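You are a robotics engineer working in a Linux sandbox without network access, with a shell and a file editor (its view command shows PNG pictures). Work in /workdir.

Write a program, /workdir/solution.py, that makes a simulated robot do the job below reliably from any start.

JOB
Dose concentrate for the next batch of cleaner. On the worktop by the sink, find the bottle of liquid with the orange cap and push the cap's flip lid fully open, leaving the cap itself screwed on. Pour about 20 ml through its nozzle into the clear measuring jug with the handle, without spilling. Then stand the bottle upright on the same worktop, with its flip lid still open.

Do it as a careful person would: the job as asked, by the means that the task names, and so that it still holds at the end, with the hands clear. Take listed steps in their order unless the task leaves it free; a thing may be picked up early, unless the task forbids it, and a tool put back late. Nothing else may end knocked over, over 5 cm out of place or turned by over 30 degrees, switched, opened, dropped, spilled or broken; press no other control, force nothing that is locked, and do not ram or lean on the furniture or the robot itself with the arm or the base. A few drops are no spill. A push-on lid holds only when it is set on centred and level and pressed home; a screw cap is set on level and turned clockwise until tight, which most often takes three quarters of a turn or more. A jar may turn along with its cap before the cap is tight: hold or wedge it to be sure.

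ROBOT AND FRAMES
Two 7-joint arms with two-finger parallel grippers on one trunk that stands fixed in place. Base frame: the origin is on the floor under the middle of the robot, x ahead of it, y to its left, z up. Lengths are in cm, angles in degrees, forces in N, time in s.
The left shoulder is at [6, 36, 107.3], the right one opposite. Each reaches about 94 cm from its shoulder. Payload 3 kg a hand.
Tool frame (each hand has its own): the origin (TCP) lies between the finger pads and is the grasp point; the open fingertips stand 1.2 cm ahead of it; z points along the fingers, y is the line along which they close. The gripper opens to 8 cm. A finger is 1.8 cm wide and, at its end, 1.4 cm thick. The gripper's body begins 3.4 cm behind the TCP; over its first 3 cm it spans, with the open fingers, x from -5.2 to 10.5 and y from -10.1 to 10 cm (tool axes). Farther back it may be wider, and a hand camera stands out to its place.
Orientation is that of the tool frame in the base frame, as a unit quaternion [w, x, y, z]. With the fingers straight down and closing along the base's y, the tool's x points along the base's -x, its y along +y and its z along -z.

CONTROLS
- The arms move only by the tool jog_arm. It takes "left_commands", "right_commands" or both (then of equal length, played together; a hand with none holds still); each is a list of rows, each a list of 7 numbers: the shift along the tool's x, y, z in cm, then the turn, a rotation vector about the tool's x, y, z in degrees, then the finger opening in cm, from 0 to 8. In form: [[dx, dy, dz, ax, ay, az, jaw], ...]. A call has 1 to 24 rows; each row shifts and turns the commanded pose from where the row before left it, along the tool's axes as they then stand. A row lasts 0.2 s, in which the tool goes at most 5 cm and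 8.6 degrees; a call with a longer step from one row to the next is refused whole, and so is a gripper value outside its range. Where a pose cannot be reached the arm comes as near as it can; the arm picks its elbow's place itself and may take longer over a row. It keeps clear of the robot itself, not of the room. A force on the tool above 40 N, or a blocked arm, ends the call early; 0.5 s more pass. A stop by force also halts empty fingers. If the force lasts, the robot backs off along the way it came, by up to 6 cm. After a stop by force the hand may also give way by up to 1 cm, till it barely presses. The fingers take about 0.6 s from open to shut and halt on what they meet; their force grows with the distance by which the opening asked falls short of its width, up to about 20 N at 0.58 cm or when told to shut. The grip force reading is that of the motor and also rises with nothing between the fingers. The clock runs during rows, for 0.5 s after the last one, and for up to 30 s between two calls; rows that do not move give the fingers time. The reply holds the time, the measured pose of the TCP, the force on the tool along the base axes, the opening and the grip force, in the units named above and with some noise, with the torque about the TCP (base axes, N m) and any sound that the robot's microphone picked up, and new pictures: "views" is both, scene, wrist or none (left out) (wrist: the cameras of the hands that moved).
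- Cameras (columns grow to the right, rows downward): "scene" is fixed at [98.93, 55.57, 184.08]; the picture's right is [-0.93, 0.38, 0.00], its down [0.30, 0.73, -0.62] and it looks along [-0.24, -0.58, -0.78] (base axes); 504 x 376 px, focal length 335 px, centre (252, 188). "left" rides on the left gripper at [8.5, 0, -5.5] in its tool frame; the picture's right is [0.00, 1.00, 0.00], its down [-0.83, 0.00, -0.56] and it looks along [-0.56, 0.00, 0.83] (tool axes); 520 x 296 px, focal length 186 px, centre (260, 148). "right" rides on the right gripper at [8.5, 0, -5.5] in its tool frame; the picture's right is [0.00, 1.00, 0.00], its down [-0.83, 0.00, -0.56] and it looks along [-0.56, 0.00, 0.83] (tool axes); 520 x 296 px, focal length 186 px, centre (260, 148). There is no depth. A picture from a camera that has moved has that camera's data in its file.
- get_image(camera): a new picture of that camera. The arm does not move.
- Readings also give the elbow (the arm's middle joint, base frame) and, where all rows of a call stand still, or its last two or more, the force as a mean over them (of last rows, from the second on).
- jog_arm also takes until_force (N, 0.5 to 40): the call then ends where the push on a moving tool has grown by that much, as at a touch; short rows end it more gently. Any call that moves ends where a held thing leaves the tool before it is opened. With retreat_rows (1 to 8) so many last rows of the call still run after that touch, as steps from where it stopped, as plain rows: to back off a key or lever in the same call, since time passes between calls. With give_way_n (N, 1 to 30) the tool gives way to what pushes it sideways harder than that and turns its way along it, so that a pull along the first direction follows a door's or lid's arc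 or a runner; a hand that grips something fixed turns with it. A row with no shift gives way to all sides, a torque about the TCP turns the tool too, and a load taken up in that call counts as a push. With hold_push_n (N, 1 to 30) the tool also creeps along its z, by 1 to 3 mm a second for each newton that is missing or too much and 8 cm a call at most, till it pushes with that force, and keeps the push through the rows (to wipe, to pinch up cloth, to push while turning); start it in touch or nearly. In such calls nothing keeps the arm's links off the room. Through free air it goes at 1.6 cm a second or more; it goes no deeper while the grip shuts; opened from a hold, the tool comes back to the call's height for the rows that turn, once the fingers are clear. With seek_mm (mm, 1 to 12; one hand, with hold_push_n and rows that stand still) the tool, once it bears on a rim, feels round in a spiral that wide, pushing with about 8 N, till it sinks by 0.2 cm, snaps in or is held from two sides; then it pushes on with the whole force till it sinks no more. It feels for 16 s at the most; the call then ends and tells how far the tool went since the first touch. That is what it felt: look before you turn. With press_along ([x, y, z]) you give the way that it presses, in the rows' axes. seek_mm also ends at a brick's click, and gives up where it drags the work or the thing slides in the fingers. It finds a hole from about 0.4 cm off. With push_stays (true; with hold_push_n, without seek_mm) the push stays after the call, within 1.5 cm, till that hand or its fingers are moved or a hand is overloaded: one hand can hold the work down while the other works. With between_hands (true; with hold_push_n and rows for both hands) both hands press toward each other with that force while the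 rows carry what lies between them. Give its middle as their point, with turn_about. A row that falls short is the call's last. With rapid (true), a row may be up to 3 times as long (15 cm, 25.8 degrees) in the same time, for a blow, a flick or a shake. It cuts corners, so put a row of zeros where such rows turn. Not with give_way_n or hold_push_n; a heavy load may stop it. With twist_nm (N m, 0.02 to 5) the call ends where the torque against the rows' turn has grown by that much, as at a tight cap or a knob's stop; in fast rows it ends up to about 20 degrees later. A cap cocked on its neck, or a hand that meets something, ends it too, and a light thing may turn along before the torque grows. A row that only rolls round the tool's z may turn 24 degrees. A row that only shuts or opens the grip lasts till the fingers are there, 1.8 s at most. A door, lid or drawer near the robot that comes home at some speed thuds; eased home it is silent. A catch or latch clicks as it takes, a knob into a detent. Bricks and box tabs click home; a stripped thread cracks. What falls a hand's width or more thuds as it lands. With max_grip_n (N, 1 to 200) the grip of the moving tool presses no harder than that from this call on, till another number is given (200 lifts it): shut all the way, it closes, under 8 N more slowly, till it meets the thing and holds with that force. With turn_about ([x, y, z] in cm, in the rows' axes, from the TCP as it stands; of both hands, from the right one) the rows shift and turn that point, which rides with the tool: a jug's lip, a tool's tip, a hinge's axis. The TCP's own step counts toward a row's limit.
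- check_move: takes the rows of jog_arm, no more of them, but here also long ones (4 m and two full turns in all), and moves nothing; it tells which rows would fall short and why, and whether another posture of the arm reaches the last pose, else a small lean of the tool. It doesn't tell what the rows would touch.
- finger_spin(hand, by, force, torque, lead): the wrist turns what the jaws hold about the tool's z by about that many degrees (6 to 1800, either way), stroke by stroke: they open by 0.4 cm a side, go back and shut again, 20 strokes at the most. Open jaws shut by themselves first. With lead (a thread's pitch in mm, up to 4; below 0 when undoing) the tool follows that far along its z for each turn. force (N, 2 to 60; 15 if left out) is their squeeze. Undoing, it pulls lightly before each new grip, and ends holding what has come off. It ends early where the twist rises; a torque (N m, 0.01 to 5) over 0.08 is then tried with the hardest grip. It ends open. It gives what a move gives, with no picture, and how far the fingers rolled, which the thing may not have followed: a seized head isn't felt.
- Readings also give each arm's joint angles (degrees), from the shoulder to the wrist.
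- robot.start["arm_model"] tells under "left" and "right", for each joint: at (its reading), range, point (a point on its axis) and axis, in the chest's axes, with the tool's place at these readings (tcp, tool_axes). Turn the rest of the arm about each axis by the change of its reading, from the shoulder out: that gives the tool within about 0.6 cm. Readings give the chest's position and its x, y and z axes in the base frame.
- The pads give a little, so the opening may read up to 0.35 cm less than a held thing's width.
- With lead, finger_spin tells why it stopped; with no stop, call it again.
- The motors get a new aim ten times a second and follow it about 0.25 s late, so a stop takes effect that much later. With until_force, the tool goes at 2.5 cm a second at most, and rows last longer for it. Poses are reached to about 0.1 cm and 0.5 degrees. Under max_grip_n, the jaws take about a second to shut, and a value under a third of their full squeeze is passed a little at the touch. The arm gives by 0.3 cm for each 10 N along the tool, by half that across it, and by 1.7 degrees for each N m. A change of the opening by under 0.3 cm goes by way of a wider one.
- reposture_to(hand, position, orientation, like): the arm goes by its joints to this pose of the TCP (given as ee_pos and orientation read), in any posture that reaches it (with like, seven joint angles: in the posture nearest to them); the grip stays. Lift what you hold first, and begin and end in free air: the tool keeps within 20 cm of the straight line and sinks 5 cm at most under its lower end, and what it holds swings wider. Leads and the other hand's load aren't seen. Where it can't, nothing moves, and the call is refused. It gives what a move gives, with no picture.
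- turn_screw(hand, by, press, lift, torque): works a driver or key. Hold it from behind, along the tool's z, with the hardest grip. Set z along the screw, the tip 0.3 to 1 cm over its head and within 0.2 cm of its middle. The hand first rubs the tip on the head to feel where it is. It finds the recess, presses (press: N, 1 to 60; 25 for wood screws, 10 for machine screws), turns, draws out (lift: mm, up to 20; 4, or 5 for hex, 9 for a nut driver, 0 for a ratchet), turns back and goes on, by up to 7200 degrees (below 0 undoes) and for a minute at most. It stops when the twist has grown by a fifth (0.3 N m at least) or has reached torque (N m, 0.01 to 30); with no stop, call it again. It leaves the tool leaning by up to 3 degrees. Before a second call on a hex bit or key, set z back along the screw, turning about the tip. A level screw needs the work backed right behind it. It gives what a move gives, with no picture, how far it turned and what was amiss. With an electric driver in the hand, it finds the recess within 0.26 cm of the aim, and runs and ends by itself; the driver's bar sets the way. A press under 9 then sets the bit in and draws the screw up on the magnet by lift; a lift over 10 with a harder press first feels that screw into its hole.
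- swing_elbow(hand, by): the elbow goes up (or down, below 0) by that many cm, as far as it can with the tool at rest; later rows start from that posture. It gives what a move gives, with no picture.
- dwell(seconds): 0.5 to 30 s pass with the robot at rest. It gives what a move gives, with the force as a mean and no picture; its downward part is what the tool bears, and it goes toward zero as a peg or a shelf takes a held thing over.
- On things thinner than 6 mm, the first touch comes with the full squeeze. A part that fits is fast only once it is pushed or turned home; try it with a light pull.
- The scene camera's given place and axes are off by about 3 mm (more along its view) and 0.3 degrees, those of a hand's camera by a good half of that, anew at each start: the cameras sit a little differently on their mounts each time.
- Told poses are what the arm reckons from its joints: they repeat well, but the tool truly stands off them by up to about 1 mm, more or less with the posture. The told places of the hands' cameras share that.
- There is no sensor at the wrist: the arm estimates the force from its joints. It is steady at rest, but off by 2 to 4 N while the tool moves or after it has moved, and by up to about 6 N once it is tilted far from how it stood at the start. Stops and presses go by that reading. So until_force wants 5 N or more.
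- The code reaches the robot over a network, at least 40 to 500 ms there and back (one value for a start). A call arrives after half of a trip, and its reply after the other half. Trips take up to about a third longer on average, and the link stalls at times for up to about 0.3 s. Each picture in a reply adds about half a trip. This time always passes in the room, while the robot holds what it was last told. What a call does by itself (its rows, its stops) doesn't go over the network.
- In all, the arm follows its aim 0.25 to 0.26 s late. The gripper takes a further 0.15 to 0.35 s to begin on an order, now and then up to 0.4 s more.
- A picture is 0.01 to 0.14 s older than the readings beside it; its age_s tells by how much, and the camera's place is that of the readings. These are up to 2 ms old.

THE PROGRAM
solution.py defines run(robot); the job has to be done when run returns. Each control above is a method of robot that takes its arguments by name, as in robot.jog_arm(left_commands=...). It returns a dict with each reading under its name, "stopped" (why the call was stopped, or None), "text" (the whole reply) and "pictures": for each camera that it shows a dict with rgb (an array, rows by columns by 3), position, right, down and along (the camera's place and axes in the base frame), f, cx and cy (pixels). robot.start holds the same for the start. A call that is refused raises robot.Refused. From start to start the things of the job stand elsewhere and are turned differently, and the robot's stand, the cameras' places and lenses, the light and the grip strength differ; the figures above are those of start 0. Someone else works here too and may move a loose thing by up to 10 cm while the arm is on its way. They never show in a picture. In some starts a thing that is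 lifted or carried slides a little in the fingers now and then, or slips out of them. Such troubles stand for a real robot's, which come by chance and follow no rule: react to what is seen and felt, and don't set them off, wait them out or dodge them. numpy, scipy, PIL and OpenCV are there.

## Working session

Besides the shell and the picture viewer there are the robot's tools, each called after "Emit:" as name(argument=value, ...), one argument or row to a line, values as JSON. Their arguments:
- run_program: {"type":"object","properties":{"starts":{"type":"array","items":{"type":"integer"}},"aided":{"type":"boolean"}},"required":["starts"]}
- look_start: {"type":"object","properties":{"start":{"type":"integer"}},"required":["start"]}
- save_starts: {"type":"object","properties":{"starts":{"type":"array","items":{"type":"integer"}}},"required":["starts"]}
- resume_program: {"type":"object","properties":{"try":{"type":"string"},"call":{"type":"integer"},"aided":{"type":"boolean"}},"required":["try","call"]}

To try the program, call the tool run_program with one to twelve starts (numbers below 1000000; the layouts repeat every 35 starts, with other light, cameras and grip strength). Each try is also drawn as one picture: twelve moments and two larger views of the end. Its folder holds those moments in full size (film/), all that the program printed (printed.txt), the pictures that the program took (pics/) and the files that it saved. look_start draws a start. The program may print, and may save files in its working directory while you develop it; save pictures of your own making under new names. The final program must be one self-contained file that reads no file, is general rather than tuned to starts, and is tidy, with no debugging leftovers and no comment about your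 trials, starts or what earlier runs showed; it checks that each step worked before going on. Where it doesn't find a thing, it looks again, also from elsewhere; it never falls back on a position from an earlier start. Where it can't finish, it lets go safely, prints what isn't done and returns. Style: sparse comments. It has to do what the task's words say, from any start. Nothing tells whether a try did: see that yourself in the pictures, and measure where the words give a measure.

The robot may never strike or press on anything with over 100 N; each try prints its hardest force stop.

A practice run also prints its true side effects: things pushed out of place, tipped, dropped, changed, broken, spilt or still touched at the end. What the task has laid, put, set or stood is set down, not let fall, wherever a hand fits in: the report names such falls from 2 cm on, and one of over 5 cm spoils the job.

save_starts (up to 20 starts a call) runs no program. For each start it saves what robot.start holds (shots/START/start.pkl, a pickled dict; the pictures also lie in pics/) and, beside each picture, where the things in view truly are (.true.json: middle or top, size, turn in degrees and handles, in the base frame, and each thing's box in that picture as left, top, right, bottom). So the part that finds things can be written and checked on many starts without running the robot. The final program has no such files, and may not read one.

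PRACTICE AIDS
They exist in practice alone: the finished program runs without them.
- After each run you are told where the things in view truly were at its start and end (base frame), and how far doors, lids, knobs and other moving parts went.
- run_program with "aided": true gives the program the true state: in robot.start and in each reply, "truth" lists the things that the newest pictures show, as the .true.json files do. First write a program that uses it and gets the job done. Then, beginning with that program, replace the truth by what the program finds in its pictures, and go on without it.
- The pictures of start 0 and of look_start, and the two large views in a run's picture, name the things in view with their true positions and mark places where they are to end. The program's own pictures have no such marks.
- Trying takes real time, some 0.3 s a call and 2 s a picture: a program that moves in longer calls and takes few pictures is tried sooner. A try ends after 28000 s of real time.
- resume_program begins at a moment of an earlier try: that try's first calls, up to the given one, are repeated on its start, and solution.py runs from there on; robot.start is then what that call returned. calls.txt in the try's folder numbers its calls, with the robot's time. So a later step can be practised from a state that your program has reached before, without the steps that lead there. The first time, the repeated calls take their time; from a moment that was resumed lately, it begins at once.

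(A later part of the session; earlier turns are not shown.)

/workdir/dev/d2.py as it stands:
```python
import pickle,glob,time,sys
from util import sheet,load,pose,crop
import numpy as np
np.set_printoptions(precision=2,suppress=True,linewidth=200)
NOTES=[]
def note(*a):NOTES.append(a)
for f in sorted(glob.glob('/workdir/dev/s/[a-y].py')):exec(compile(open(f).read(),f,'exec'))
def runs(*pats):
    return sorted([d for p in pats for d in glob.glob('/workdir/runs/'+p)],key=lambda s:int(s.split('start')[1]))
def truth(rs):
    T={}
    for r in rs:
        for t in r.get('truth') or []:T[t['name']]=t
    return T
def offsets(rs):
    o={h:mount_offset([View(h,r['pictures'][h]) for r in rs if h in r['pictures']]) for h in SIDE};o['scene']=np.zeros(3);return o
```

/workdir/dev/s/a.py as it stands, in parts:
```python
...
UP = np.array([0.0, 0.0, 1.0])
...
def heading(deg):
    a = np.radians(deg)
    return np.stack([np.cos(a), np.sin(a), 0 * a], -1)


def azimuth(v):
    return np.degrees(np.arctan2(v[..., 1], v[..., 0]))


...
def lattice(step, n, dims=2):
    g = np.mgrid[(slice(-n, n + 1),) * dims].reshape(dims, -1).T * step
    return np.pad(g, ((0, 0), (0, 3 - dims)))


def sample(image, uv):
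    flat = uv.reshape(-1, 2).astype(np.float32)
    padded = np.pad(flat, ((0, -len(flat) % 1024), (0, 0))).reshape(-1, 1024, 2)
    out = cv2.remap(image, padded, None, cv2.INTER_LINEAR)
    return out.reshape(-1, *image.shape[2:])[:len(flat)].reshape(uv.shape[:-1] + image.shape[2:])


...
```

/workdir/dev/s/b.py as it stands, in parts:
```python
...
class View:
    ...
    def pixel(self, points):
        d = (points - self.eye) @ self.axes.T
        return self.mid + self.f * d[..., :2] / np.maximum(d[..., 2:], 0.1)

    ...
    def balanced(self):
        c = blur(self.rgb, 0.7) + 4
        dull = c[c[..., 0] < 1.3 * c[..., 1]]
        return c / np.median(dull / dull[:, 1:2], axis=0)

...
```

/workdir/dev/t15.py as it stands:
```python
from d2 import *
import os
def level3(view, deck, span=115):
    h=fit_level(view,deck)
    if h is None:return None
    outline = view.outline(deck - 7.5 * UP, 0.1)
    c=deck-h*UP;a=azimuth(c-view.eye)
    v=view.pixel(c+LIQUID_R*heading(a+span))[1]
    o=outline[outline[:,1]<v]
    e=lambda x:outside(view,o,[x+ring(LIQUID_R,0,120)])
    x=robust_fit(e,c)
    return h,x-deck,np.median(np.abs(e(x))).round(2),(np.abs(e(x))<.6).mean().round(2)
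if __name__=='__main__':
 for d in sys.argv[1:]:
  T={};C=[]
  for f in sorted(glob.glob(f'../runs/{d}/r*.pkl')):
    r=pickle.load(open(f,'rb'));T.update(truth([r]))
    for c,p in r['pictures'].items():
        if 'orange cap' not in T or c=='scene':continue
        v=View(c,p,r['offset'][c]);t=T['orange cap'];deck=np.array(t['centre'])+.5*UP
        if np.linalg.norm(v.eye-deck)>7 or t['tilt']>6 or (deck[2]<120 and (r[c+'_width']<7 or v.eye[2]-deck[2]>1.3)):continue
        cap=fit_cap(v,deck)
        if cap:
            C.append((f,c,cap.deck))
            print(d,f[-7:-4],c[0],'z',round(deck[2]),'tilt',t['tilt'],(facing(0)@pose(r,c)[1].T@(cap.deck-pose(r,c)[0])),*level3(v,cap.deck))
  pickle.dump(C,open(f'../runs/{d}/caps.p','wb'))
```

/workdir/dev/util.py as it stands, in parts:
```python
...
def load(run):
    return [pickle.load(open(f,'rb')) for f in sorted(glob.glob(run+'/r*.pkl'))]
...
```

```bash
cd /workdir/dev && sed -i 's/if h is None:return None/if h is None:return [None]/; s/return h,x-deck/return round(h,2),x-deck/' t15.py; python t15.py 017_start{0,1,2,5} 2>&1 | cut -c10-150
```

```text
0 034 r z 107 tilt 0 [ 0.25 -0.03  7.96] 6.98 [ 0.04  0.05 -7.03] 0.09 0.97
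0 046 r z 107 tilt 0 [0.22 0.02 7.92] 6.98 [ 0.02  0.04 -7.02] 0.07 0.95
0 053 r z 107 tilt 0 [ 0.06 -0.05  7.91] 6.97 [ 0.04  0.05 -7.03] 0.08 0.94
0 102 r z 125 tilt 0 [0.27 0.06 7.9 ] 7.0 [ 0.08  0.03 -7.  ] 0.38 0.75
0 110 r z 126 tilt 1 [0.23 0.07 7.9 ] 7.03 [ 0.02 -0.04 -7.02] 0.16 0.95
0 133 r z 126 tilt 1 [-0.02  0.03  7.86] 7.19 [ 0.16  0.13 -7.36] 0.2 0.83
0 136 r z 126 tilt 1 [-0.01  0.05  7.86] 7.16 [ 0.17  0.17 -7.37] 0.14 0.88
0 140 r z 126 tilt 1 [-0.01  0.04  7.86] 7.17 [ 0.17  0.17 -7.37] 0.14 0.87
0 163 r z 126 tilt 1 [-0.    0.06  7.87] 7.53 [ 0.1   0.16 -7.71] 0.39 0.8
0 166 r z 126 tilt 1 [0.04 0.06 7.85] 7.54 [ 0.13  0.13 -7.71] 0.16 0.83
0 168 r z 126 tilt 1 [0.03 0.03 7.9 ] 7.49 [ 0.02  0.27 -7.74] 0.43 0.68
1 034 r z 107 tilt 0 [ 0.15 -0.12  7.81] 6.99 [ 0.03  0.03 -7.02] 0.13 0.96
1 046 r z 107 tilt 0 [ 0.14 -0.03  7.89] 6.98 [ 0.02  0.06 -7.03] 0.09 0.95
1 053 r z 107 tilt 0 [0.13 0.01 7.87] 6.97 [ 0.04  0.08 -7.04] 0.1 0.94
1 134 r z 125 tilt 0 [ 0.04 -0.05  7.68] 6.99 [ 0.02  0.06 -7.03] 0.27 0.8
1 140 r z 126 tilt 0 [ 0.07 -0.    7.73] 6.93 [ 0.02  0.13 -7.04] 0.17 0.93
1 150 r z 126 tilt 0 [0.11 0.03 7.72] 6.87 [-0.02  0.32 -7.13] 0.47 0.68
1 153 r z 126 tilt 0 [ 0.01 -0.01  7.74] 6.94 [ 0.03  0.13 -7.05] 0.18 0.91
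1 197 r z 107 tilt 0 [ 0.12 -0.1   7.82] 6.97 [ 0.04  0.1  -7.06] 0.12 0.93
1 203 r z 107 tilt 0 [0.08 0.02 7.79] 6.98 [ 0.05  0.09 -7.07] 0.21 0.94
1 217 r z 125 tilt 0 [0.11 0.02 7.75] 6.97 [ 0.05  0.09 -7.03] 0.22 0.93
1 223 r z 126 tilt 1 [0.15 0.04 7.77] 7.03 [ 0.07  0.03 -7.06] 0.16 0.86
1 233 r z 126 tilt 1 [0.17 0.06 7.75] 7.06 [ 0.1   0.04 -7.09] 0.24 0.84
1 236 r z 126 tilt 0 [0.07 0.06 7.8 ] 6.92 [ 0.08  0.13 -7.04] 0.17 0.91
1 280 r z 107 tilt 0 [0.09 0.01 7.88] 6.98 [ 0.03  0.09 -7.06] 0.14 0.9
1 286 r z 107 tilt 0 [ 0.06 -0.01  7.92] 6.97 [ 0.05  0.1  -7.06] 0.14 0.92
1 300 r z 125 tilt 1 [0.15 0.03 7.87] 7.02 [ 0.07  0.06 -7.04] 0.26 0.89
1 306 r z 126 tilt 0 [0.12 0.04 7.87] 6.97 [ 0.02  0.08 -7.05] 0.11 0.92
1 316 r z 126 tilt 0 [ 0.29 -0.02  7.85] 7.02 [ 0.02  0.13 -7.13] 0.17 0.8
1 319 r z 126 tilt 0 [0.29 0.03 7.83] 6.99 [ 0.08  0.12 -7.11] 0.19 0.78
1 363 r z 107 tilt 0 [ 0.24 -0.13  7.76] 7.0 [ 0.04  0.11 -7.1 ] 0.16 0.8
1 369 r z 107 tilt 0 [ 0.2  -0.06  7.74] 7.02 [ 0.05  0.08 -7.1 ] 0.15 0.94
1 383 r z 125 tilt 0 [ 0.13 -0.04  7.77] 7.02 [-0.04  0.05 -7.06] 0.19 0.93
1 389 r z 126 tilt 1 [ 0.14 -0.03  7.81] 7.03 [-0.05  0.07 -7.08] 0.13 0.92
1 411 r z 126 tilt 0 [-0.05  0.06  7.7 ] 7.41 [ 0.03  0.19 -7.58] 0.21 0.74
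1 414 r z 126 tilt 0 [-0.05  0.05  7.72] 7.39 [ 0.05  0.14 -7.53] 0.24 0.78
1 418 r z 126 tilt 0 [-0.05  0.05  7.72] 7.39 [ 0.05  0.14 -7.53] 0.23 0.78
1 428 r z 126 tilt 1 [-0.    0.03  7.71] 7.42 [ 0.17  0.2  -7.61] 0.26 0.74
1 431 r z 126 tilt 0 [-0.06 -0.01  7.72] 7.45 [ 0.1   0.17 -7.61] 0.28 0.72
1 475 r z 107 tilt 0 [0.14 0.05 7.87] None
1 481 r z 107 tilt 0 [0.19 0.04 7.8 ] None
1 495 r z 125 tilt 0 [ 0.16 -0.    7.87] 7.49 [-0.02  0.03 -7.51] 0.15 0.89
1 501 r z 126 tilt 0 [0.21 0.   7.83] 7.47 [-0.    0.03 -7.5 ] 0.18 0.84
1 511 r z 126 tilt 0 [0.23 0.01 7.81] 7.47 [-0.02  0.16 -7.6 ] 0.29 0.74
1 514 r z 126 tilt 0 [-0.06  0.05  7.82] 7.41 [ 0.04  0.17 -7.57] 0.2 0.8
2 034 r z 107 tilt 0 [0.16 0.14 7.89] 6.98 [ 0.04  0.03 -7.02] 0.17 0.76
2 046 r z 107 tilt 0 [0.15 0.03 7.98] 6.97 [ 0.03  0.06 -7.03] 0.06 0.94
2 053 r z 107 tilt 0 [ 0.13 -0.02  7.84] 6.96 [ 0.05  0.08 -7.04] 0.08 0.95
2 178 l z 107 tilt 0 [0.21 0.08 7.76] 7.01 [ 0.02 -0.04 -7.05] 0.16 0.67
2 183 l z 125 tilt 0 [ 0.2  -0.07  7.73] 6.91 [ 0.15 -0.08 -7.05] 0.41 0.59
2 189 l z 126 tilt 0 [ 0.21 -0.05  7.75] 6.99 [ 0.07 -0.06 -7.06] 0.21 0.69
2 199 l z 126 tilt 0 [0.29 0.03 7.71] 7.01 [ 0.04 -0.18 -7.15] 0.32 0.74
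2 202 l z 126 tilt 0 [ 0.37 -0.06  7.75] None
2 247 r z 107 tilt 0 [ 0.24 -0.04  7.91] 6.98 [ 0.05  0.08 -7.05] 0.13 0.74
2 253 r z 107 tilt 0 [0.24 0.04 7.82] 6.97 [ 0.08  0.11 -7.07] 0.12 0.9
2 278 l z 107 tilt 0 [0.17 0.01 7.9 ] 7.01 [ 0.02 -0.04 -7.04] 0.18 0.63
2 283 l z 125 tilt 0 [ 0.22 -0.03  7.91] 6.94 [ 0.08  0.02 -6.99] 0.36 0.61
2 289 l z 126 tilt 0 [ 0.27 -0.07  7.91] 7.01 [ 0.05 -0.05 -7.06] 0.15 0.84
2 299 l z 126 tilt 0 [ 0.31 -0.05  7.9 ] 6.99 [ 0.04 -0.15 -7.11] 0.22 0.79
2 302 l z 126 tilt 0 [ 0.28 -0.04  7.89] 7.07 [ 0.01  0.02 -7.05] 0.2 0.63
2 347 r z 107 tilt 0 [ 0.15 -0.11  7.8 ] 7.0 [ 0.05  0.08 -7.07] 0.23 0.78
2 353 r z 107 tilt 0 [0.19 0.04 7.81] 6.97 [ 0.07  0.11 -7.08] 0.09 0.9
2 378 l z 107 tilt 0 [0.34 0.03 7.85] 7.0 [ 0.03 -0.05 -7.05] 0.21 0.64
2 383 l z 125 tilt 1 [ 0.45 -0.03  7.45] 7.12 [-0.03  0.08 -7.04] 0.38 0.54
2 389 l z 126 tilt 1 [ 0.46 -0.05  7.22] 7.12 [-0.01 -0.01 -7.12] 1.52 0.42
2 399 l z 126 tilt 4 [-0.04 -0.02  7.1 ] 6.61 [ 0.34 -0.45 -7.13] 0.23 0.6
2 402 l z 126 tilt 4 [-0.    0.04  7.09] None
2 447 r z 107 tilt 0 [0.26 0.05 7.82] 6.98 [ 0.05  0.07 -7.05] 0.19 0.75
2 453 r z 107 tilt 0 [0.27 0.07 7.8 ] 6.97 [ 0.08  0.1  -7.08] 0.09 0.9
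2 478 l z 107 tilt 0 [ 0.15 -0.05  7.93] 7.01 [ 0.04 -0.05 -7.06] 0.14 0.64
2 483 l z 125 tilt 0 [ 0.19 -0.07  7.9 ] 7.0 [ 0.02 -0.07 -7.06] 0.21 0.61
2 489 l z 126 tilt 0 [0.16 0.02 7.93] 7.0 [ 0.05 -0.06 -7.06] 0.15 0.81
2 499 l z 126 tilt 0 [ 0.33 -0.03  7.85] 6.89 [ 0.11 -0.2  -7.09] 0.33 0.71
2 502 l z 126 tilt 0 [ 0.3  -0.04  7.9 ] 7.11 [-0.01 -0.05 -7.11] 0.38 0.6
2 547 r z 107 tilt 0 [0.34 0.   7.88] 6.98 [ 0.05  0.09 -7.06] 0.16 0.75
2 553 r z 107 tilt 0 [0.19 0.1  7.85] 6.99 [ 0.07  0.1  -7.08] 0.11 0.89
2 578 l z 107 tilt 0 [0.17 0.05 7.93] 7.02 [ 0.03 -0.05 -7.06] 0.16 0.66
2 583 l z 125 tilt 1 [0.22 0.01 5.39] 6.96 [ 0.05 -0.17 -7.15] 0.15 0.77
2 589 l z 126 tilt 0 [0.21 0.02 5.41] 7.04 [-0.   -0.1  -7.14] 1.87 0.48
2 599 l z 126 tilt 0 [0.22 0.02 5.42] 7.05 [-0.3   1.31 -5.42] 5.1 0.12
2 602 l z 126 tilt 0 [0.25 0.01 5.35] 7.06 [ 0.1  -0.09 -7.21] 0.19 0.69
5 034 r z 107 tilt 0 [-0.    0.02  7.92] 6.99 [ 0.05  0.   -7.02] 0.13 0.94
5 046 r z 107 tilt 0 [0.01 0.04 7.89] 7.0 [ 0.06  0.06 -7.05] 0.1 0.95
5 053 r z 107 tilt 0 [0.11 0.06 8.16] 6.99 [ 0.06  0.03 -7.03] 0.12 0.95
5 094 r z 125 tilt 0 [0.16 0.05 7.84] 6.95 [ 0.04  0.1  -7.02] 0.18 0.8
5 100 r z 126 tilt 0 [0.17 0.07 7.88] 7.01 [ 0.06  0.01 -7.05] 0.22 0.85
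5 110 r z 126 tilt 0 [0.28 0.01 7.77] 6.96 [ 0.09  0.1  -7.07] 0.25 0.82
5 113 r z 126 tilt 0 [0.26 0.03 7.78] 6.96 [ 0.07  0.13 -7.08] 0.24 0.83
5 157 r z 107 tilt 0 [0.04 0.07 7.94] 7.01 [ 0.07  0.07 -7.07] 0.16 0.93
5 163 r z 107 tilt 0 [0.16 0.13 7.93] 7.01 [ 0.08  0.06 -7.07] 0.18 0.93
5 216 r z 107 tilt 0 [0.19 0.04 7.9 ] 6.99 [ 0.06  0.08 -7.06] 0.13 0.95
5 222 r z 107 tilt 0 [ 0.28 -0.76  7.89] 7.0 [ 0.1   0.05 -7.06] 0.12 0.93
5 236 r z 125 tilt 0 [0.15 0.04 5.81] 7.01 [ 0.02  0.15 -7.17] 0.11 0.81
5 242 r z 126 tilt 0 [0.13 0.01 5.83] 7.02 [ 0.08  0.1  -7.16] 0.25 0.81
5 246 r z 126 tilt 0 [0.09 0.06 5.81] 7.03 [ 0.13  0.07 -7.17] 0.23 0.79
5 249 r z 126 tilt 0 [0.03 0.05 5.82] 7.03 [ 0.21  0.22 -7.31] 0.25 0.63
5 293 r z 107 tilt 0 [ 0.17 -0.05  7.86] 6.99 [ 0.08  0.07 -7.07] 0.18 0.94
5 305 r z 107 tilt 0 [0.22 0.02 7.87] 7.01 [ 0.07  0.08 -7.08] 0.1 0.95
5 312 r z 107 tilt 0 [0.12 0.16 8.09] 7.0 [ 0.09  0.06 -7.08] 0.15 0.95
5 324 r z 125 tilt 0 [ 0.18 -0.03  7.81] 6.99 [ 0.03  0.05 -7.03] 0.18 0.82
5 330 r z 126 tilt 0 [0.16 0.04 7.87] 6.97 [ 0.05  0.1  -7.07] 0.23 0.78
5 340 r z 126 tilt 0 [0.13 0.04 7.89] 6.98 [ 0.07  0.11 -7.09] 0.22 0.82
5 343 r z 126 tilt 0 [ 0.18 -0.01  7.88] 7.02 [ 0.05  0.04 -7.06] 0.21 0.85
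5 387 r z 107 tilt 0 [0.24 0.07 7.87] 7.02 [ 0.07  0.06 -7.08] 0.13 0.94
5 408 r z 107 tilt 0 [ 0.15 -0.    7.86] 7.02 [ 0.08  0.05 -7.08] 0.17 0.94
5 422 r z 125 tilt 0 [ 0.19 -0.02  7.75] 7.04 [ 0.01  0.02 -7.04] 0.28 0.76
5 428 r z 126 tilt 1 [0.2  0.03 7.83] 7.07 [ 0.   -0.01 -7.06] 0.21 0.88
5 438 r z 126 tilt 0 [ 0.19 -0.01  7.79] 7.04 [ 0.08 -0.02 -7.06] 0.22 0.88
5 441 r z 126 tilt 1 [ 0.19 -0.01  7.84] 7.09 [ 0.   -0.05 -7.04] 0.29 0.86
```

```bash
cd /workdir/dev && cat > t16.py <<'E'
from d2 import *
def level4(view, deck, free, mode, R=3.12, span=115):
    r, g, b = view.balanced.transpose(2, 0, 1)
    red = r - (g + b) / 2
    if mode>=2: red=red/(r+30)*100
    rim = R * heading(azimuth(deck - view.eye) + np.linspace(-span, span, 60))
    def score(m):
        inner, outer = (sample(red, view.pixel(m[:, None] + k * rim)) for k in (0.98, 1.02))
        d=inner-outer
        return (d if mode%2==0 else np.sign(d)*np.sqrt(np.abs(d))).mean(1)
    m = (deck - np.arange(4, 11, 0.05)[:, None, None] * UP + lattice(0.1, 6 * free)).reshape(-1, 3)
    for step in (0.025, 0.005):
        m = m[score(m).argmax()] + lattice(step, 5, 3) * [free, free, 1]
    s=score(m)
    return m[s.argmax()]-deck,s.max()
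res={}
for d in sys.argv[1:]:
  for f,c,deck in pickle.load(open(f'../runs/{d}/caps.p','rb')):
    r=pickle.load(open(f,'rb'));v=View(c,r['pictures'][c],r['offset'][c])
    a=[level4(v,deck,0,m,span=50) for m in (0,2)];b=[level4(v,deck,1,m) for m in range(4)]
    print(d[9:],f[-7:-4],c[0],round(deck[2]),round(v.eye[2]-deck[2],1),np.array([-x[0][2] for x in a]),np.array([-x[0][2] for x in b]),b[0][0][:2],np.array([x[1] for x in a+b]).round(1))
E
python t16.py 017_start{0,1,2,5}; grep -A4 "^touch" ../runs/017_start*/log.txt | grep -E "touch|T lid|click" | cut -c9-100
```

```text
0 034 r 107 0.4 [6.98 6.96] [6.99 6.99 6.98 6.98] [0.02 0.02] [28.1 14.2 32.3  5.6 18.3  4.2]
0 046 r 107 0.5 [7.   6.97] [6.98 6.99 6.97 6.98] [ 0.01 -0.01] [28.7 13.9 35.6  5.9 18.6  4.2]
0 053 r 107 0.5 [6.99 6.97] [7.   7.01 6.98 6.98] [0.02 0.02] [31.1 14.4 39.4  6.2 19.3  4.3]
0 102 r 125 0.5 [7.04 7.04] [6.98 7.   6.88 6.98] [ 0.09 -0.02] [25.4 10.9 31.3  5.5 14.7  3.7]
0 110 r 126 0.5 [7.02 7.  ] [6.99 6.99 6.95 6.97] [ 0.02 -0.06] [22.9 11.8 27.5  5.2 14.9  3.8]
0 133 r 126 0.5 [7.2  7.18] [7.33 7.33 7.29 7.29] [0.13 0.09] [25.6 12.3 26.8  5.1 14.2  3.7]
0 136 r 126 0.5 [7.16 7.15] [7.33 7.33 7.31 7.31] [0.14 0.14] [25.4 12.7 26.2  5.1 14.3  3.8]
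0 140 r 126 0.5 [7.17 7.15] [7.33 7.33 7.3  7.3 ] [0.14 0.13] [23.  12.6 23.8  4.8 14.1  3.7]
0 163 r 126 0.5 [7.54 7.53] [7.67 7.69 7.65 7.67] [0.07 0.15] [24.3 11.6 24.7  4.9 13.6  3.6]
0 166 r 126 0.5 [7.57 7.55] [7.67 7.7  7.66 7.66] [0.09 0.1 ] [26.1 13.4 24.8  4.9 14.2  3.7]
0 168 r 126 0.5 [7.49 7.4 ] [7.7  7.68 7.68 7.68] [0.   0.26] [23.1 10.9 24.1  4.8 13.6  3.6]
1 034 r 107 0.6 [6.99 6.98] [6.99 6.99 6.97 6.97] [ 0.   -0.01] [24.7 12.1 28.4  5.3 15.2  3.9]
1 046 r 107 0.5 [6.98 6.95] [7.   6.99 6.98 6.98] [0.02 0.03] [27.1 12.4 33.2  5.7 16.3  4. ]
1 053 r 107 0.5 [6.97 6.93] [7.   7.   6.98 6.97] [0.02 0.04] [26.6 12.6 32.3  5.6 16.4  4. ]
1 134 r 125 0.6 [6.97 6.94] [7.   7.01 6.94 6.94] [0.02 0.06] [24.5 10.9 27.2  5.2 13.6  3.6]
1 140 r 126 0.6 [6.93 6.87] [6.99 6.99 6.96 6.95] [-0.    0.05] [23.7 11.7 23.5  4.8 13.1  3.6]
1 150 r 126 0.6 [6.88 6.82] [7.26 7.04 7.06 7.02] [-0.06  0.47] [21.4  9.9 22.5  4.6 11.4  3.3]
1 153 r 126 0.6 [6.93 6.88] [7.02 7.02 6.97 6.97] [0.03 0.11] [27.7 12.8 27.2  5.2 14.3  3.7]
1 197 r 107 0.6 [6.97 6.93] [7.02 7.02 7.01 7.01] [0.02 0.05] [25.2 11.9 27.4  5.2 14.5  3.8]
1 203 r 107 0.7 [6.98 6.94] [7.02 7.02 7.01 7.01] [0.03 0.04] [24.4 10.7 26.9  5.1 13.8  3.7]
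1 217 r 125 0.6 [6.96 6.93] [6.99 6.99 6.93 6.93] [0.06 0.05] [25.9 10.9 30.2  5.5 14.6  3.8]
1 223 r 126 0.7 [7.03 6.97] [7.   7.02 6.97 6.97] [ 0.05 -0.03] [25.7 11.7 24.9  4.9 12.9  3.5]
1 233 r 126 0.6 [7.05 7.  ] [7.03 7.03 6.99 6.99] [ 0.08 -0.02] [24.8 11.9 24.4  4.9 13.1  3.6]
1 236 r 126 0.6 [6.91 6.87] [7.   7.   6.95 6.96] [0.06 0.08] [29.1 13.  28.8  5.3 14.3  3.8]
1 280 r 107 0.5 [6.98 6.95] [7.03 7.03 7.01 7.  ] [0.03 0.07] [28.3 12.3 30.3  5.5 14.8  3.8]
1 286 r 107 0.5 [6.96 6.94] [7.01 7.01 7.01 7.02] [0.02 0.05] [25.5 12.1 27.2  5.2 14.6  3.8]
1 300 r 125 0.5 [7.01 6.98] [6.99 7.02 6.95 6.95] [0.08 0.03] [24.8 10.7 30.1  5.4 14.6  3.8]
1 306 r 126 0.5 [6.97 6.91] [7.   7.   6.95 6.96] [0.   0.04] [24.7 12.  25.   4.9 13.5  3.6]
1 316 r 126 0.5 [7.01 6.94] [7.08 7.11 7.05 7.05] [0.02 0.08] [24.7 11.7 23.3  4.7 12.4  3.5]
1 319 r 126 0.5 [6.99 6.93] [7.09 7.09 7.05 7.05] [0.06 0.1 ] [26.8 12.5 26.7  5.1 14.2  3.7]
1 363 r 107 0.6 [7.01 6.98] [7.08 7.08 7.05 7.06] [0.04 0.09] [25.2 11.3 28.   5.2 14.3  3.7]
1 369 r 107 0.6 [7.01 6.99] [7.06 7.06 7.05 7.05] [0.04 0.05] [25.  11.  27.   5.2 13.7  3.7]
1 383 r 125 0.6 [7.01 6.95] [7.03 7.03 6.97 6.97] [-0.04  0.03] [24.1 11.5 26.4  5.1 13.9  3.7]
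1 389 r 126 0.6 [7.02 6.97] [7.05 7.05 7.   7.  ] [-0.06  0.04] [23.7 11.2 24.9  4.9 13.4  3.6]
1 411 r 126 0.7 [7.4  7.34] [7.49 7.5  7.43 7.46] [0.02 0.09] [23.1 11.6 20.1  4.4 11.3  3.3]
1 414 r 126 0.7 [7.39 7.32] [7.48 7.48 7.43 7.47] [0.04 0.09] [25.5 12.  21.7  4.5 11.4  3.3]
1 418 r 126 0.7 [7.39 7.32] [7.47 7.49 7.45 7.45] [0.04 0.08] [23.9 12.  20.3  4.4 11.4  3.3]
1 428 r 126 0.6 [7.41 7.36] [7.5  7.5  7.47 7.47] [0.1  0.08] [24.6 11.5 21.5  4.5 11.4  3.3]
1 431 r 126 0.7 [7.43 7.38] [7.48 7.52 7.48 7.5 ] [0.04 0.03] [27.3 12.5 23.8  4.8 12.6  3.5]
1 475 r 107 0.5 [7.43 7.42] [7.48 7.48 7.47 7.48] [0.02 0.06] [21.3  8.7 26.4  5.  12.7  3.4]
1 481 r 107 0.6 [7.44 7.43] [7.49 7.49 7.48 7.47] [0.02 0.05] [18.7  8.1 23.3  4.7 12.4  3.4]
1 495 r 125 0.5 [7.49 7.43] [7.51 7.53 7.45 7.46] [-0.03  0.05] [26.3 11.8 25.3  4.9 12.9  3.5]
1 501 r 126 0.6 [7.47 7.41] [7.43 7.45 7.4  7.4 ] [-0.02 -0.04] [22.  11.2 21.3  4.5 12.1  3.4]
1 511 r 126 0.6 [7.46 7.4 ] [7.46 7.45 7.39 7.42] [-0.04  0.  ] [23.  10.8 22.5  4.6 11.7  3.4]
1 514 r 126 0.5 [7.4  7.35] [7.51 7.5  7.47 7.47] [0.03 0.11] [28.  12.6 25.5  5.  13.4  3.6]
2 034 r 107 1.0 [6.99 6.97] [6.99 6.98 6.97 6.97] [0.02 0.  ] [28.8 11.8 30.6  5.5 14.1  3.7]
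2 046 r 107 0.9 [6.99 6.95] [6.99 6.99 6.98 6.98] [0.01 0.  ] [33.8 13.4 40.8  6.3 17.2  4.1]
2 053 r 107 1.0 [6.96 6.93] [7.   7.   6.98 6.98] [0.02 0.05] [31.4 12.3 39.6  6.2 16.6  4. ]
2 178 l 107 0.9 [7.01 6.97] [7.   6.98 6.99 6.99] [ 0.   -0.01] [25.6 13.5 25.8  4.9 14.8  3.8]
2 183 l 125 0.9 [6.92 6.9 ] [6.94 6.97 6.96 6.96] [0.05 0.05] [25.7 11.3 26.5  4.9 13.6  3.5]
2 189 l 126 0.9 [7.   6.97] [6.98 7.01 6.99 6.99] [0.02 0.04] [24.1 12.7 22.3  4.6 13.1  3.5]
2 199 l 126 0.9 [7.01 6.98] [7.2  7.2  7.13 7.15] [ 0.06 -0.24] [22.8 11.9 21.5  4.4 12.5  3.4]
2 202 l 126 0.9 [6.92 6.89] [7.13 7.15 7.09 7.13] [ 0.02 -0.29] [16.8  9.2 23.1  4.7 13.5  3.6]
2 247 r 107 1.0 [6.96 6.96] [7.02 7.02 6.99 6.99] [0.03 0.05] [29.2 13.3 37.5  6.  16.3  4. ]
2 253 r 107 1.0 [6.96 6.94] [7.04 7.03 7.01 7.01] [0.07 0.09] [24.4 10.1 36.5  5.9 15.3  3.8]
2 278 l 107 0.7 [6.99 6.97] [6.99 7.   6.99 6.99] [-0.   -0.01] [24.4 12.9 26.   4.9 14.8  3.7]
2 283 l 125 0.7 [6.96 6.96] [6.97 6.96 6.95 6.94] [0.05 0.04] [24.9 11.3 27.3  5.  14.2  3.6]
2 289 l 126 0.7 [7.01 6.98] [7.   6.99 6.99 7.  ] [0.   0.03] [23.7 12.2 23.4  4.7 13.5  3.6]
2 299 l 126 0.8 [6.99 6.96] [7.11 6.98 7.07 7.06] [ 0.04 -0.16] [21.8 12.  21.2  4.4 12.9  3.4]
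2 302 l 126 0.8 [7.07 7.04] [7.02 7.01 7.01 7.02] [-0.02  0.06] [26.7 12.3 27.7  5.  14.5  3.6]
2 347 r 107 1.1 [6.98 6.98] [7.05 7.05 7.01 7.01] [0.05 0.09] [27.4 12.  36.9  6.  15.8  3.9]
2 353 r 107 1.1 [6.96 6.95] [7.04 7.04 7.04 7.02] [0.06 0.1 ] [24.3 10.5 36.1  5.8 15.6  3.8]
2 378 l 107 0.8 [6.99 6.97] [7.   7.   6.99 6.99] [-0.02  0.01] [23.7 12.8 25.2  4.8 14.7  3.8]
2 383 l 125 1.2 [7.12 7.1 ] [7.01 6.99 7.02 6.97] [-0.05  0.11] [26.1 12.1 24.1  4.6 12.7  3.4]
2 389 l 126 1.5 [7.12 7.09] [7.   7.02 7.   7.05] [-0.08  0.12] [22.6 12.4 18.2  3.9 10.7  3.1]
2 399 l 126 1.6 [6.63 6.61] [7.01 7.05 7.05 7.07] [ 0.27 -0.32] [24.4 13.4 18.4  4.  11.   3.1]
2 402 l 126 1.6 [6.56 6.52] [7.14 7.24 7.06 7.21] [ 0.36 -0.6 ] [18.9 10.2 20.5  4.3 11.6  3.2]
2 447 r 107 1.0 [6.97 6.96] [7.03 7.03 6.99 6.99] [0.04 0.06] [26.8 12.7 34.8  5.8 15.9  3.9]
2 453 r 107 1.1 [6.98 6.95] [7.03 7.03 7.02 7.01] [0.05 0.08] [24.4  9.9 37.   5.9 15.3  3.8]
2 478 l 107 0.8 [7.   6.98] [7.01 7.03 7.   7.  ] [ 0.   -0.01] [27.4 13.9 26.8  5.  14.8  3.7]
2 483 l 125 0.8 [7.01 6.96] [6.96 6.97 6.98 7.07] [-0.06  0.05] [23.4 12.3 22.9  4.6 13.2  3.4]
2 489 l 126 0.8 [7.   6.97] [6.99 7.01 6.98 6.98] [0.   0.02] [25.3 12.9 24.5  4.8 13.9  3.6]
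2 499 l 126 0.8 [6.9  6.86] [7.15 6.97 7.07 6.96] [ 0.15 -0.29] [22.9 11.9 21.8  4.5 12.7  3.4]
2 502 l 126 0.8 [7.1  7.05] [7.   7.   6.98 6.97] [-0.09  0.07] [24.3 11.8 24.   4.7 12.8  3.4]
2 547 r 107 1.0 [6.97 6.95] [7.02 7.02 7.   7.  ] [0.04 0.07] [28.1 12.5 36.5  6.  15.8  3.9]
2 553 r 107 1.0 [6.99 6.98] [7.04 7.04 7.01 7.02] [0.05 0.06] [23.9 10.  35.9  5.9 15.3  3.8]
2 578 l 107 0.8 [7.01 7.  ] [7.01 7.02 7.01 6.99] [-0.   -0.02] [26.8 13.8 26.   4.9 14.6  3.7]
2 583 l 125 3.2 [6.96 6.92] [7.11 7.16 7.15 7.15] [ 0.03 -0.15] [23.6 11.7 20.1  4.3 11.6  3.3]
2 589 l 126 3.3 [7.02 7.  ] [7.03 7.08 7.09 7.09] [-0.05 -0.02] [24.6 13.1 19.2  4.2 11.4  3.3]
2 599 l 126 3.2 [7.04 7.01] [7.07 7.05 7.1  7.1 ] [0.05 0.01] [23.6 12.8 18.5  4.1 11.3  3.3]
2 602 l 126 3.3 [7.05 7.  ] [7.07 7.13 7.12 7.12] [-0.   -0.03] [24.5 12.2 20.2  4.3 11.4  3.3]
5 034 r 107 0.9 [7.   6.97] [6.96 6.97 6.95 6.96] [ 0.01 -0.05] [22.9 10.5 27.7  5.2 14.   3.7]
5 046 r 107 0.8 [6.98 6.97] [7.02 7.02 7.   7.  ] [0.05 0.04] [28.6 12.9 34.5  5.8 16.8  4.1]
5 053 r 107 0.6 [6.99 6.98] [6.99 6.99 6.97 6.97] [ 0.03 -0.02] [27.  12.  32.6  5.7 15.9  4. ]
5 094 r 125 0.9 [6.95 6.91] [6.99 6.99 6.94 6.94] [0.03 0.08] [23.8 10.6 27.8  5.2 14.3  3.7]
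5 100 r 126 0.9 [7.03 6.97] [7.01 7.01 6.97 6.97] [ 0.03 -0.04] [23.8  9.6 26.5  5.1 12.6  3.5]
5 110 r 126 0.9 [6.97 6.95] [7.05 7.05 7.   7.  ] [0.08 0.06] [23.7 10.4 23.7  4.8 12.3  3.5]
5 113 r 126 0.9 [6.96 6.92] [7.04 7.05 7.   7.  ] [0.06 0.08] [29.4 11.6 29.5  5.4 14.   3.7]
5 157 r 107 0.8 [6.99 6.98] [7.03 7.03 7.01 7.01] [0.05 0.04] [30.1 12.9 31.6  5.6 15.   3.8]
5 163 r 107 0.8 [7. 7.] [7.03 7.03 7.03 7.03] [0.05 0.01] [25.  10.9 27.1  5.2 13.8  3.7]
5 216 r 107 0.9 [6.98 6.97] [7.01 7.02 7.01 7.01] [0.04 0.01] [26.9 12.8 28.6  5.3 15.   3.8]
5 222 r 107 0.8 [6.99 6.98] [7.03 7.02 7.   7.  ] [0.06 0.01] [24.7 11.4 25.5  5.  13.3  3.6]
5 236 r 125 2.9 [7.   6.96] [7.09 7.09 7.07 7.09] [0.02 0.09] [26.8 11.6 24.7  4.9 12.1  3.5]
5 242 r 126 3.0 [7.02 6.97] [7.08 7.08 7.1  7.1 ] [0.03 0.02] [22.  10.4 20.2  4.4 10.9  3.2]
5 246 r 126 3.0 [7.02 6.98] [7.1  7.1  7.11 7.11] [0.1  0.02] [22.3 10.7 20.4  4.4 10.9  3.2]
5 249 r 126 3.0 [7.02 6.98] [7.12 7.13 7.12 7.13] [0.09 0.06] [26.4 11.1 23.5  4.8 11.6  3.4]
5 293 r 107 0.9 [6.98 6.95] [7.01 7.02 7.   7.  ] [0.04 0.  ] [24.5 11.2 26.5  5.1 13.9  3.7]
5 305 r 107 0.9 [7.   6.99] [7.04 7.04 7.03 7.02] [0.05 0.03] [28.1 12.4 31.2  5.5 15.3  3.9]
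5 312 r 107 0.7 [6.99 6.97] [7.03 7.03 7.02 7.02] [0.06 0.03] [26.5 11.8 29.4  5.4 15.   3.8]
5 324 r 125 0.9 [6.98 6.95] [6.99 6.99 6.95 6.95] [0.02 0.03] [25.7 11.9 30.2  5.5 15.   3.8]
5 330 r 126 0.9 [6.99 6.98] [7.03 7.03 6.98 6.99] [0.03 0.05] [23.6  9.5 24.2  4.9 11.9  3.4]
5 340 r 126 0.9 [7.01 7.  ] [7.05 7.05 6.99 7.01] [0.05 0.04] [21.3  9.4 21.7  4.6 11.6  3.4]
5 343 r 126 0.9 [7.02 6.97] [7.03 7.03 6.97 6.97] [0.03 0.02] [27.  10.8 29.6  5.4 14.1  3.7]
5 387 r 107 0.9 [7.01 7.  ] [7.05 7.05 7.03 7.03] [0.05 0.02] [24.2 11.9 27.4  5.2 14.7  3.8]
5 408 r 107 0.9 [7.01 6.98] [7.05 7.03 7.02 7.02] [0.06 0.01] [25.3 11.1 27.4  5.2 13.9  3.7]
5 422 r 125 1.0 [7.03 6.99] [7.02 7.02 6.96 6.96] [0.01 0.01] [26.4 10.6 29.9  5.4 14.   3.7]
5 428 r 126 1.0 [7.07 7.03] [7.04 7.04 6.98 6.99] [-0.01 -0.02] [21.3  9.4 24.1  4.8 12.3  3.5]
5 438 r 126 1.0 [7.06 6.99] [7.04 7.05 6.98 6.98] [ 0.06 -0.03] [21.7  9.4 24.7  4.9 12.3  3.5]
5 441 r 126 1.0 [7.08 7.04] [7.06 7.06 7.   7.02] [ 0.   -0.02] [27.1 11.7 26.8  5.1 13.5  3.7]
017_start0/log.txt:touch 1.03 [-3.0, 0.2, -0.1]
017_start0/log.txt-   T lid 19.8
017_start1/log.txt:touch 1.02 [-1.9, 1.8, -0.9]
017_start1/log.txt-   T lid 19.4
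017_start2/log.txt:touch 1.08 [-1.3, 0.9, 1.2]
017_start2/log.txt-   # heard: click
017_start2/log.txt-   T lid 0.3
017_start2/log.txt:touch 1.0 [-4.0, 2.8, 3.6]
017_start2/log.txt-   T lid 27.2
017_start5/log.txt:touch 1.09 [-4.2, 1.5, 1.5]
017_start5/log.txt-   T lid 23.2
```

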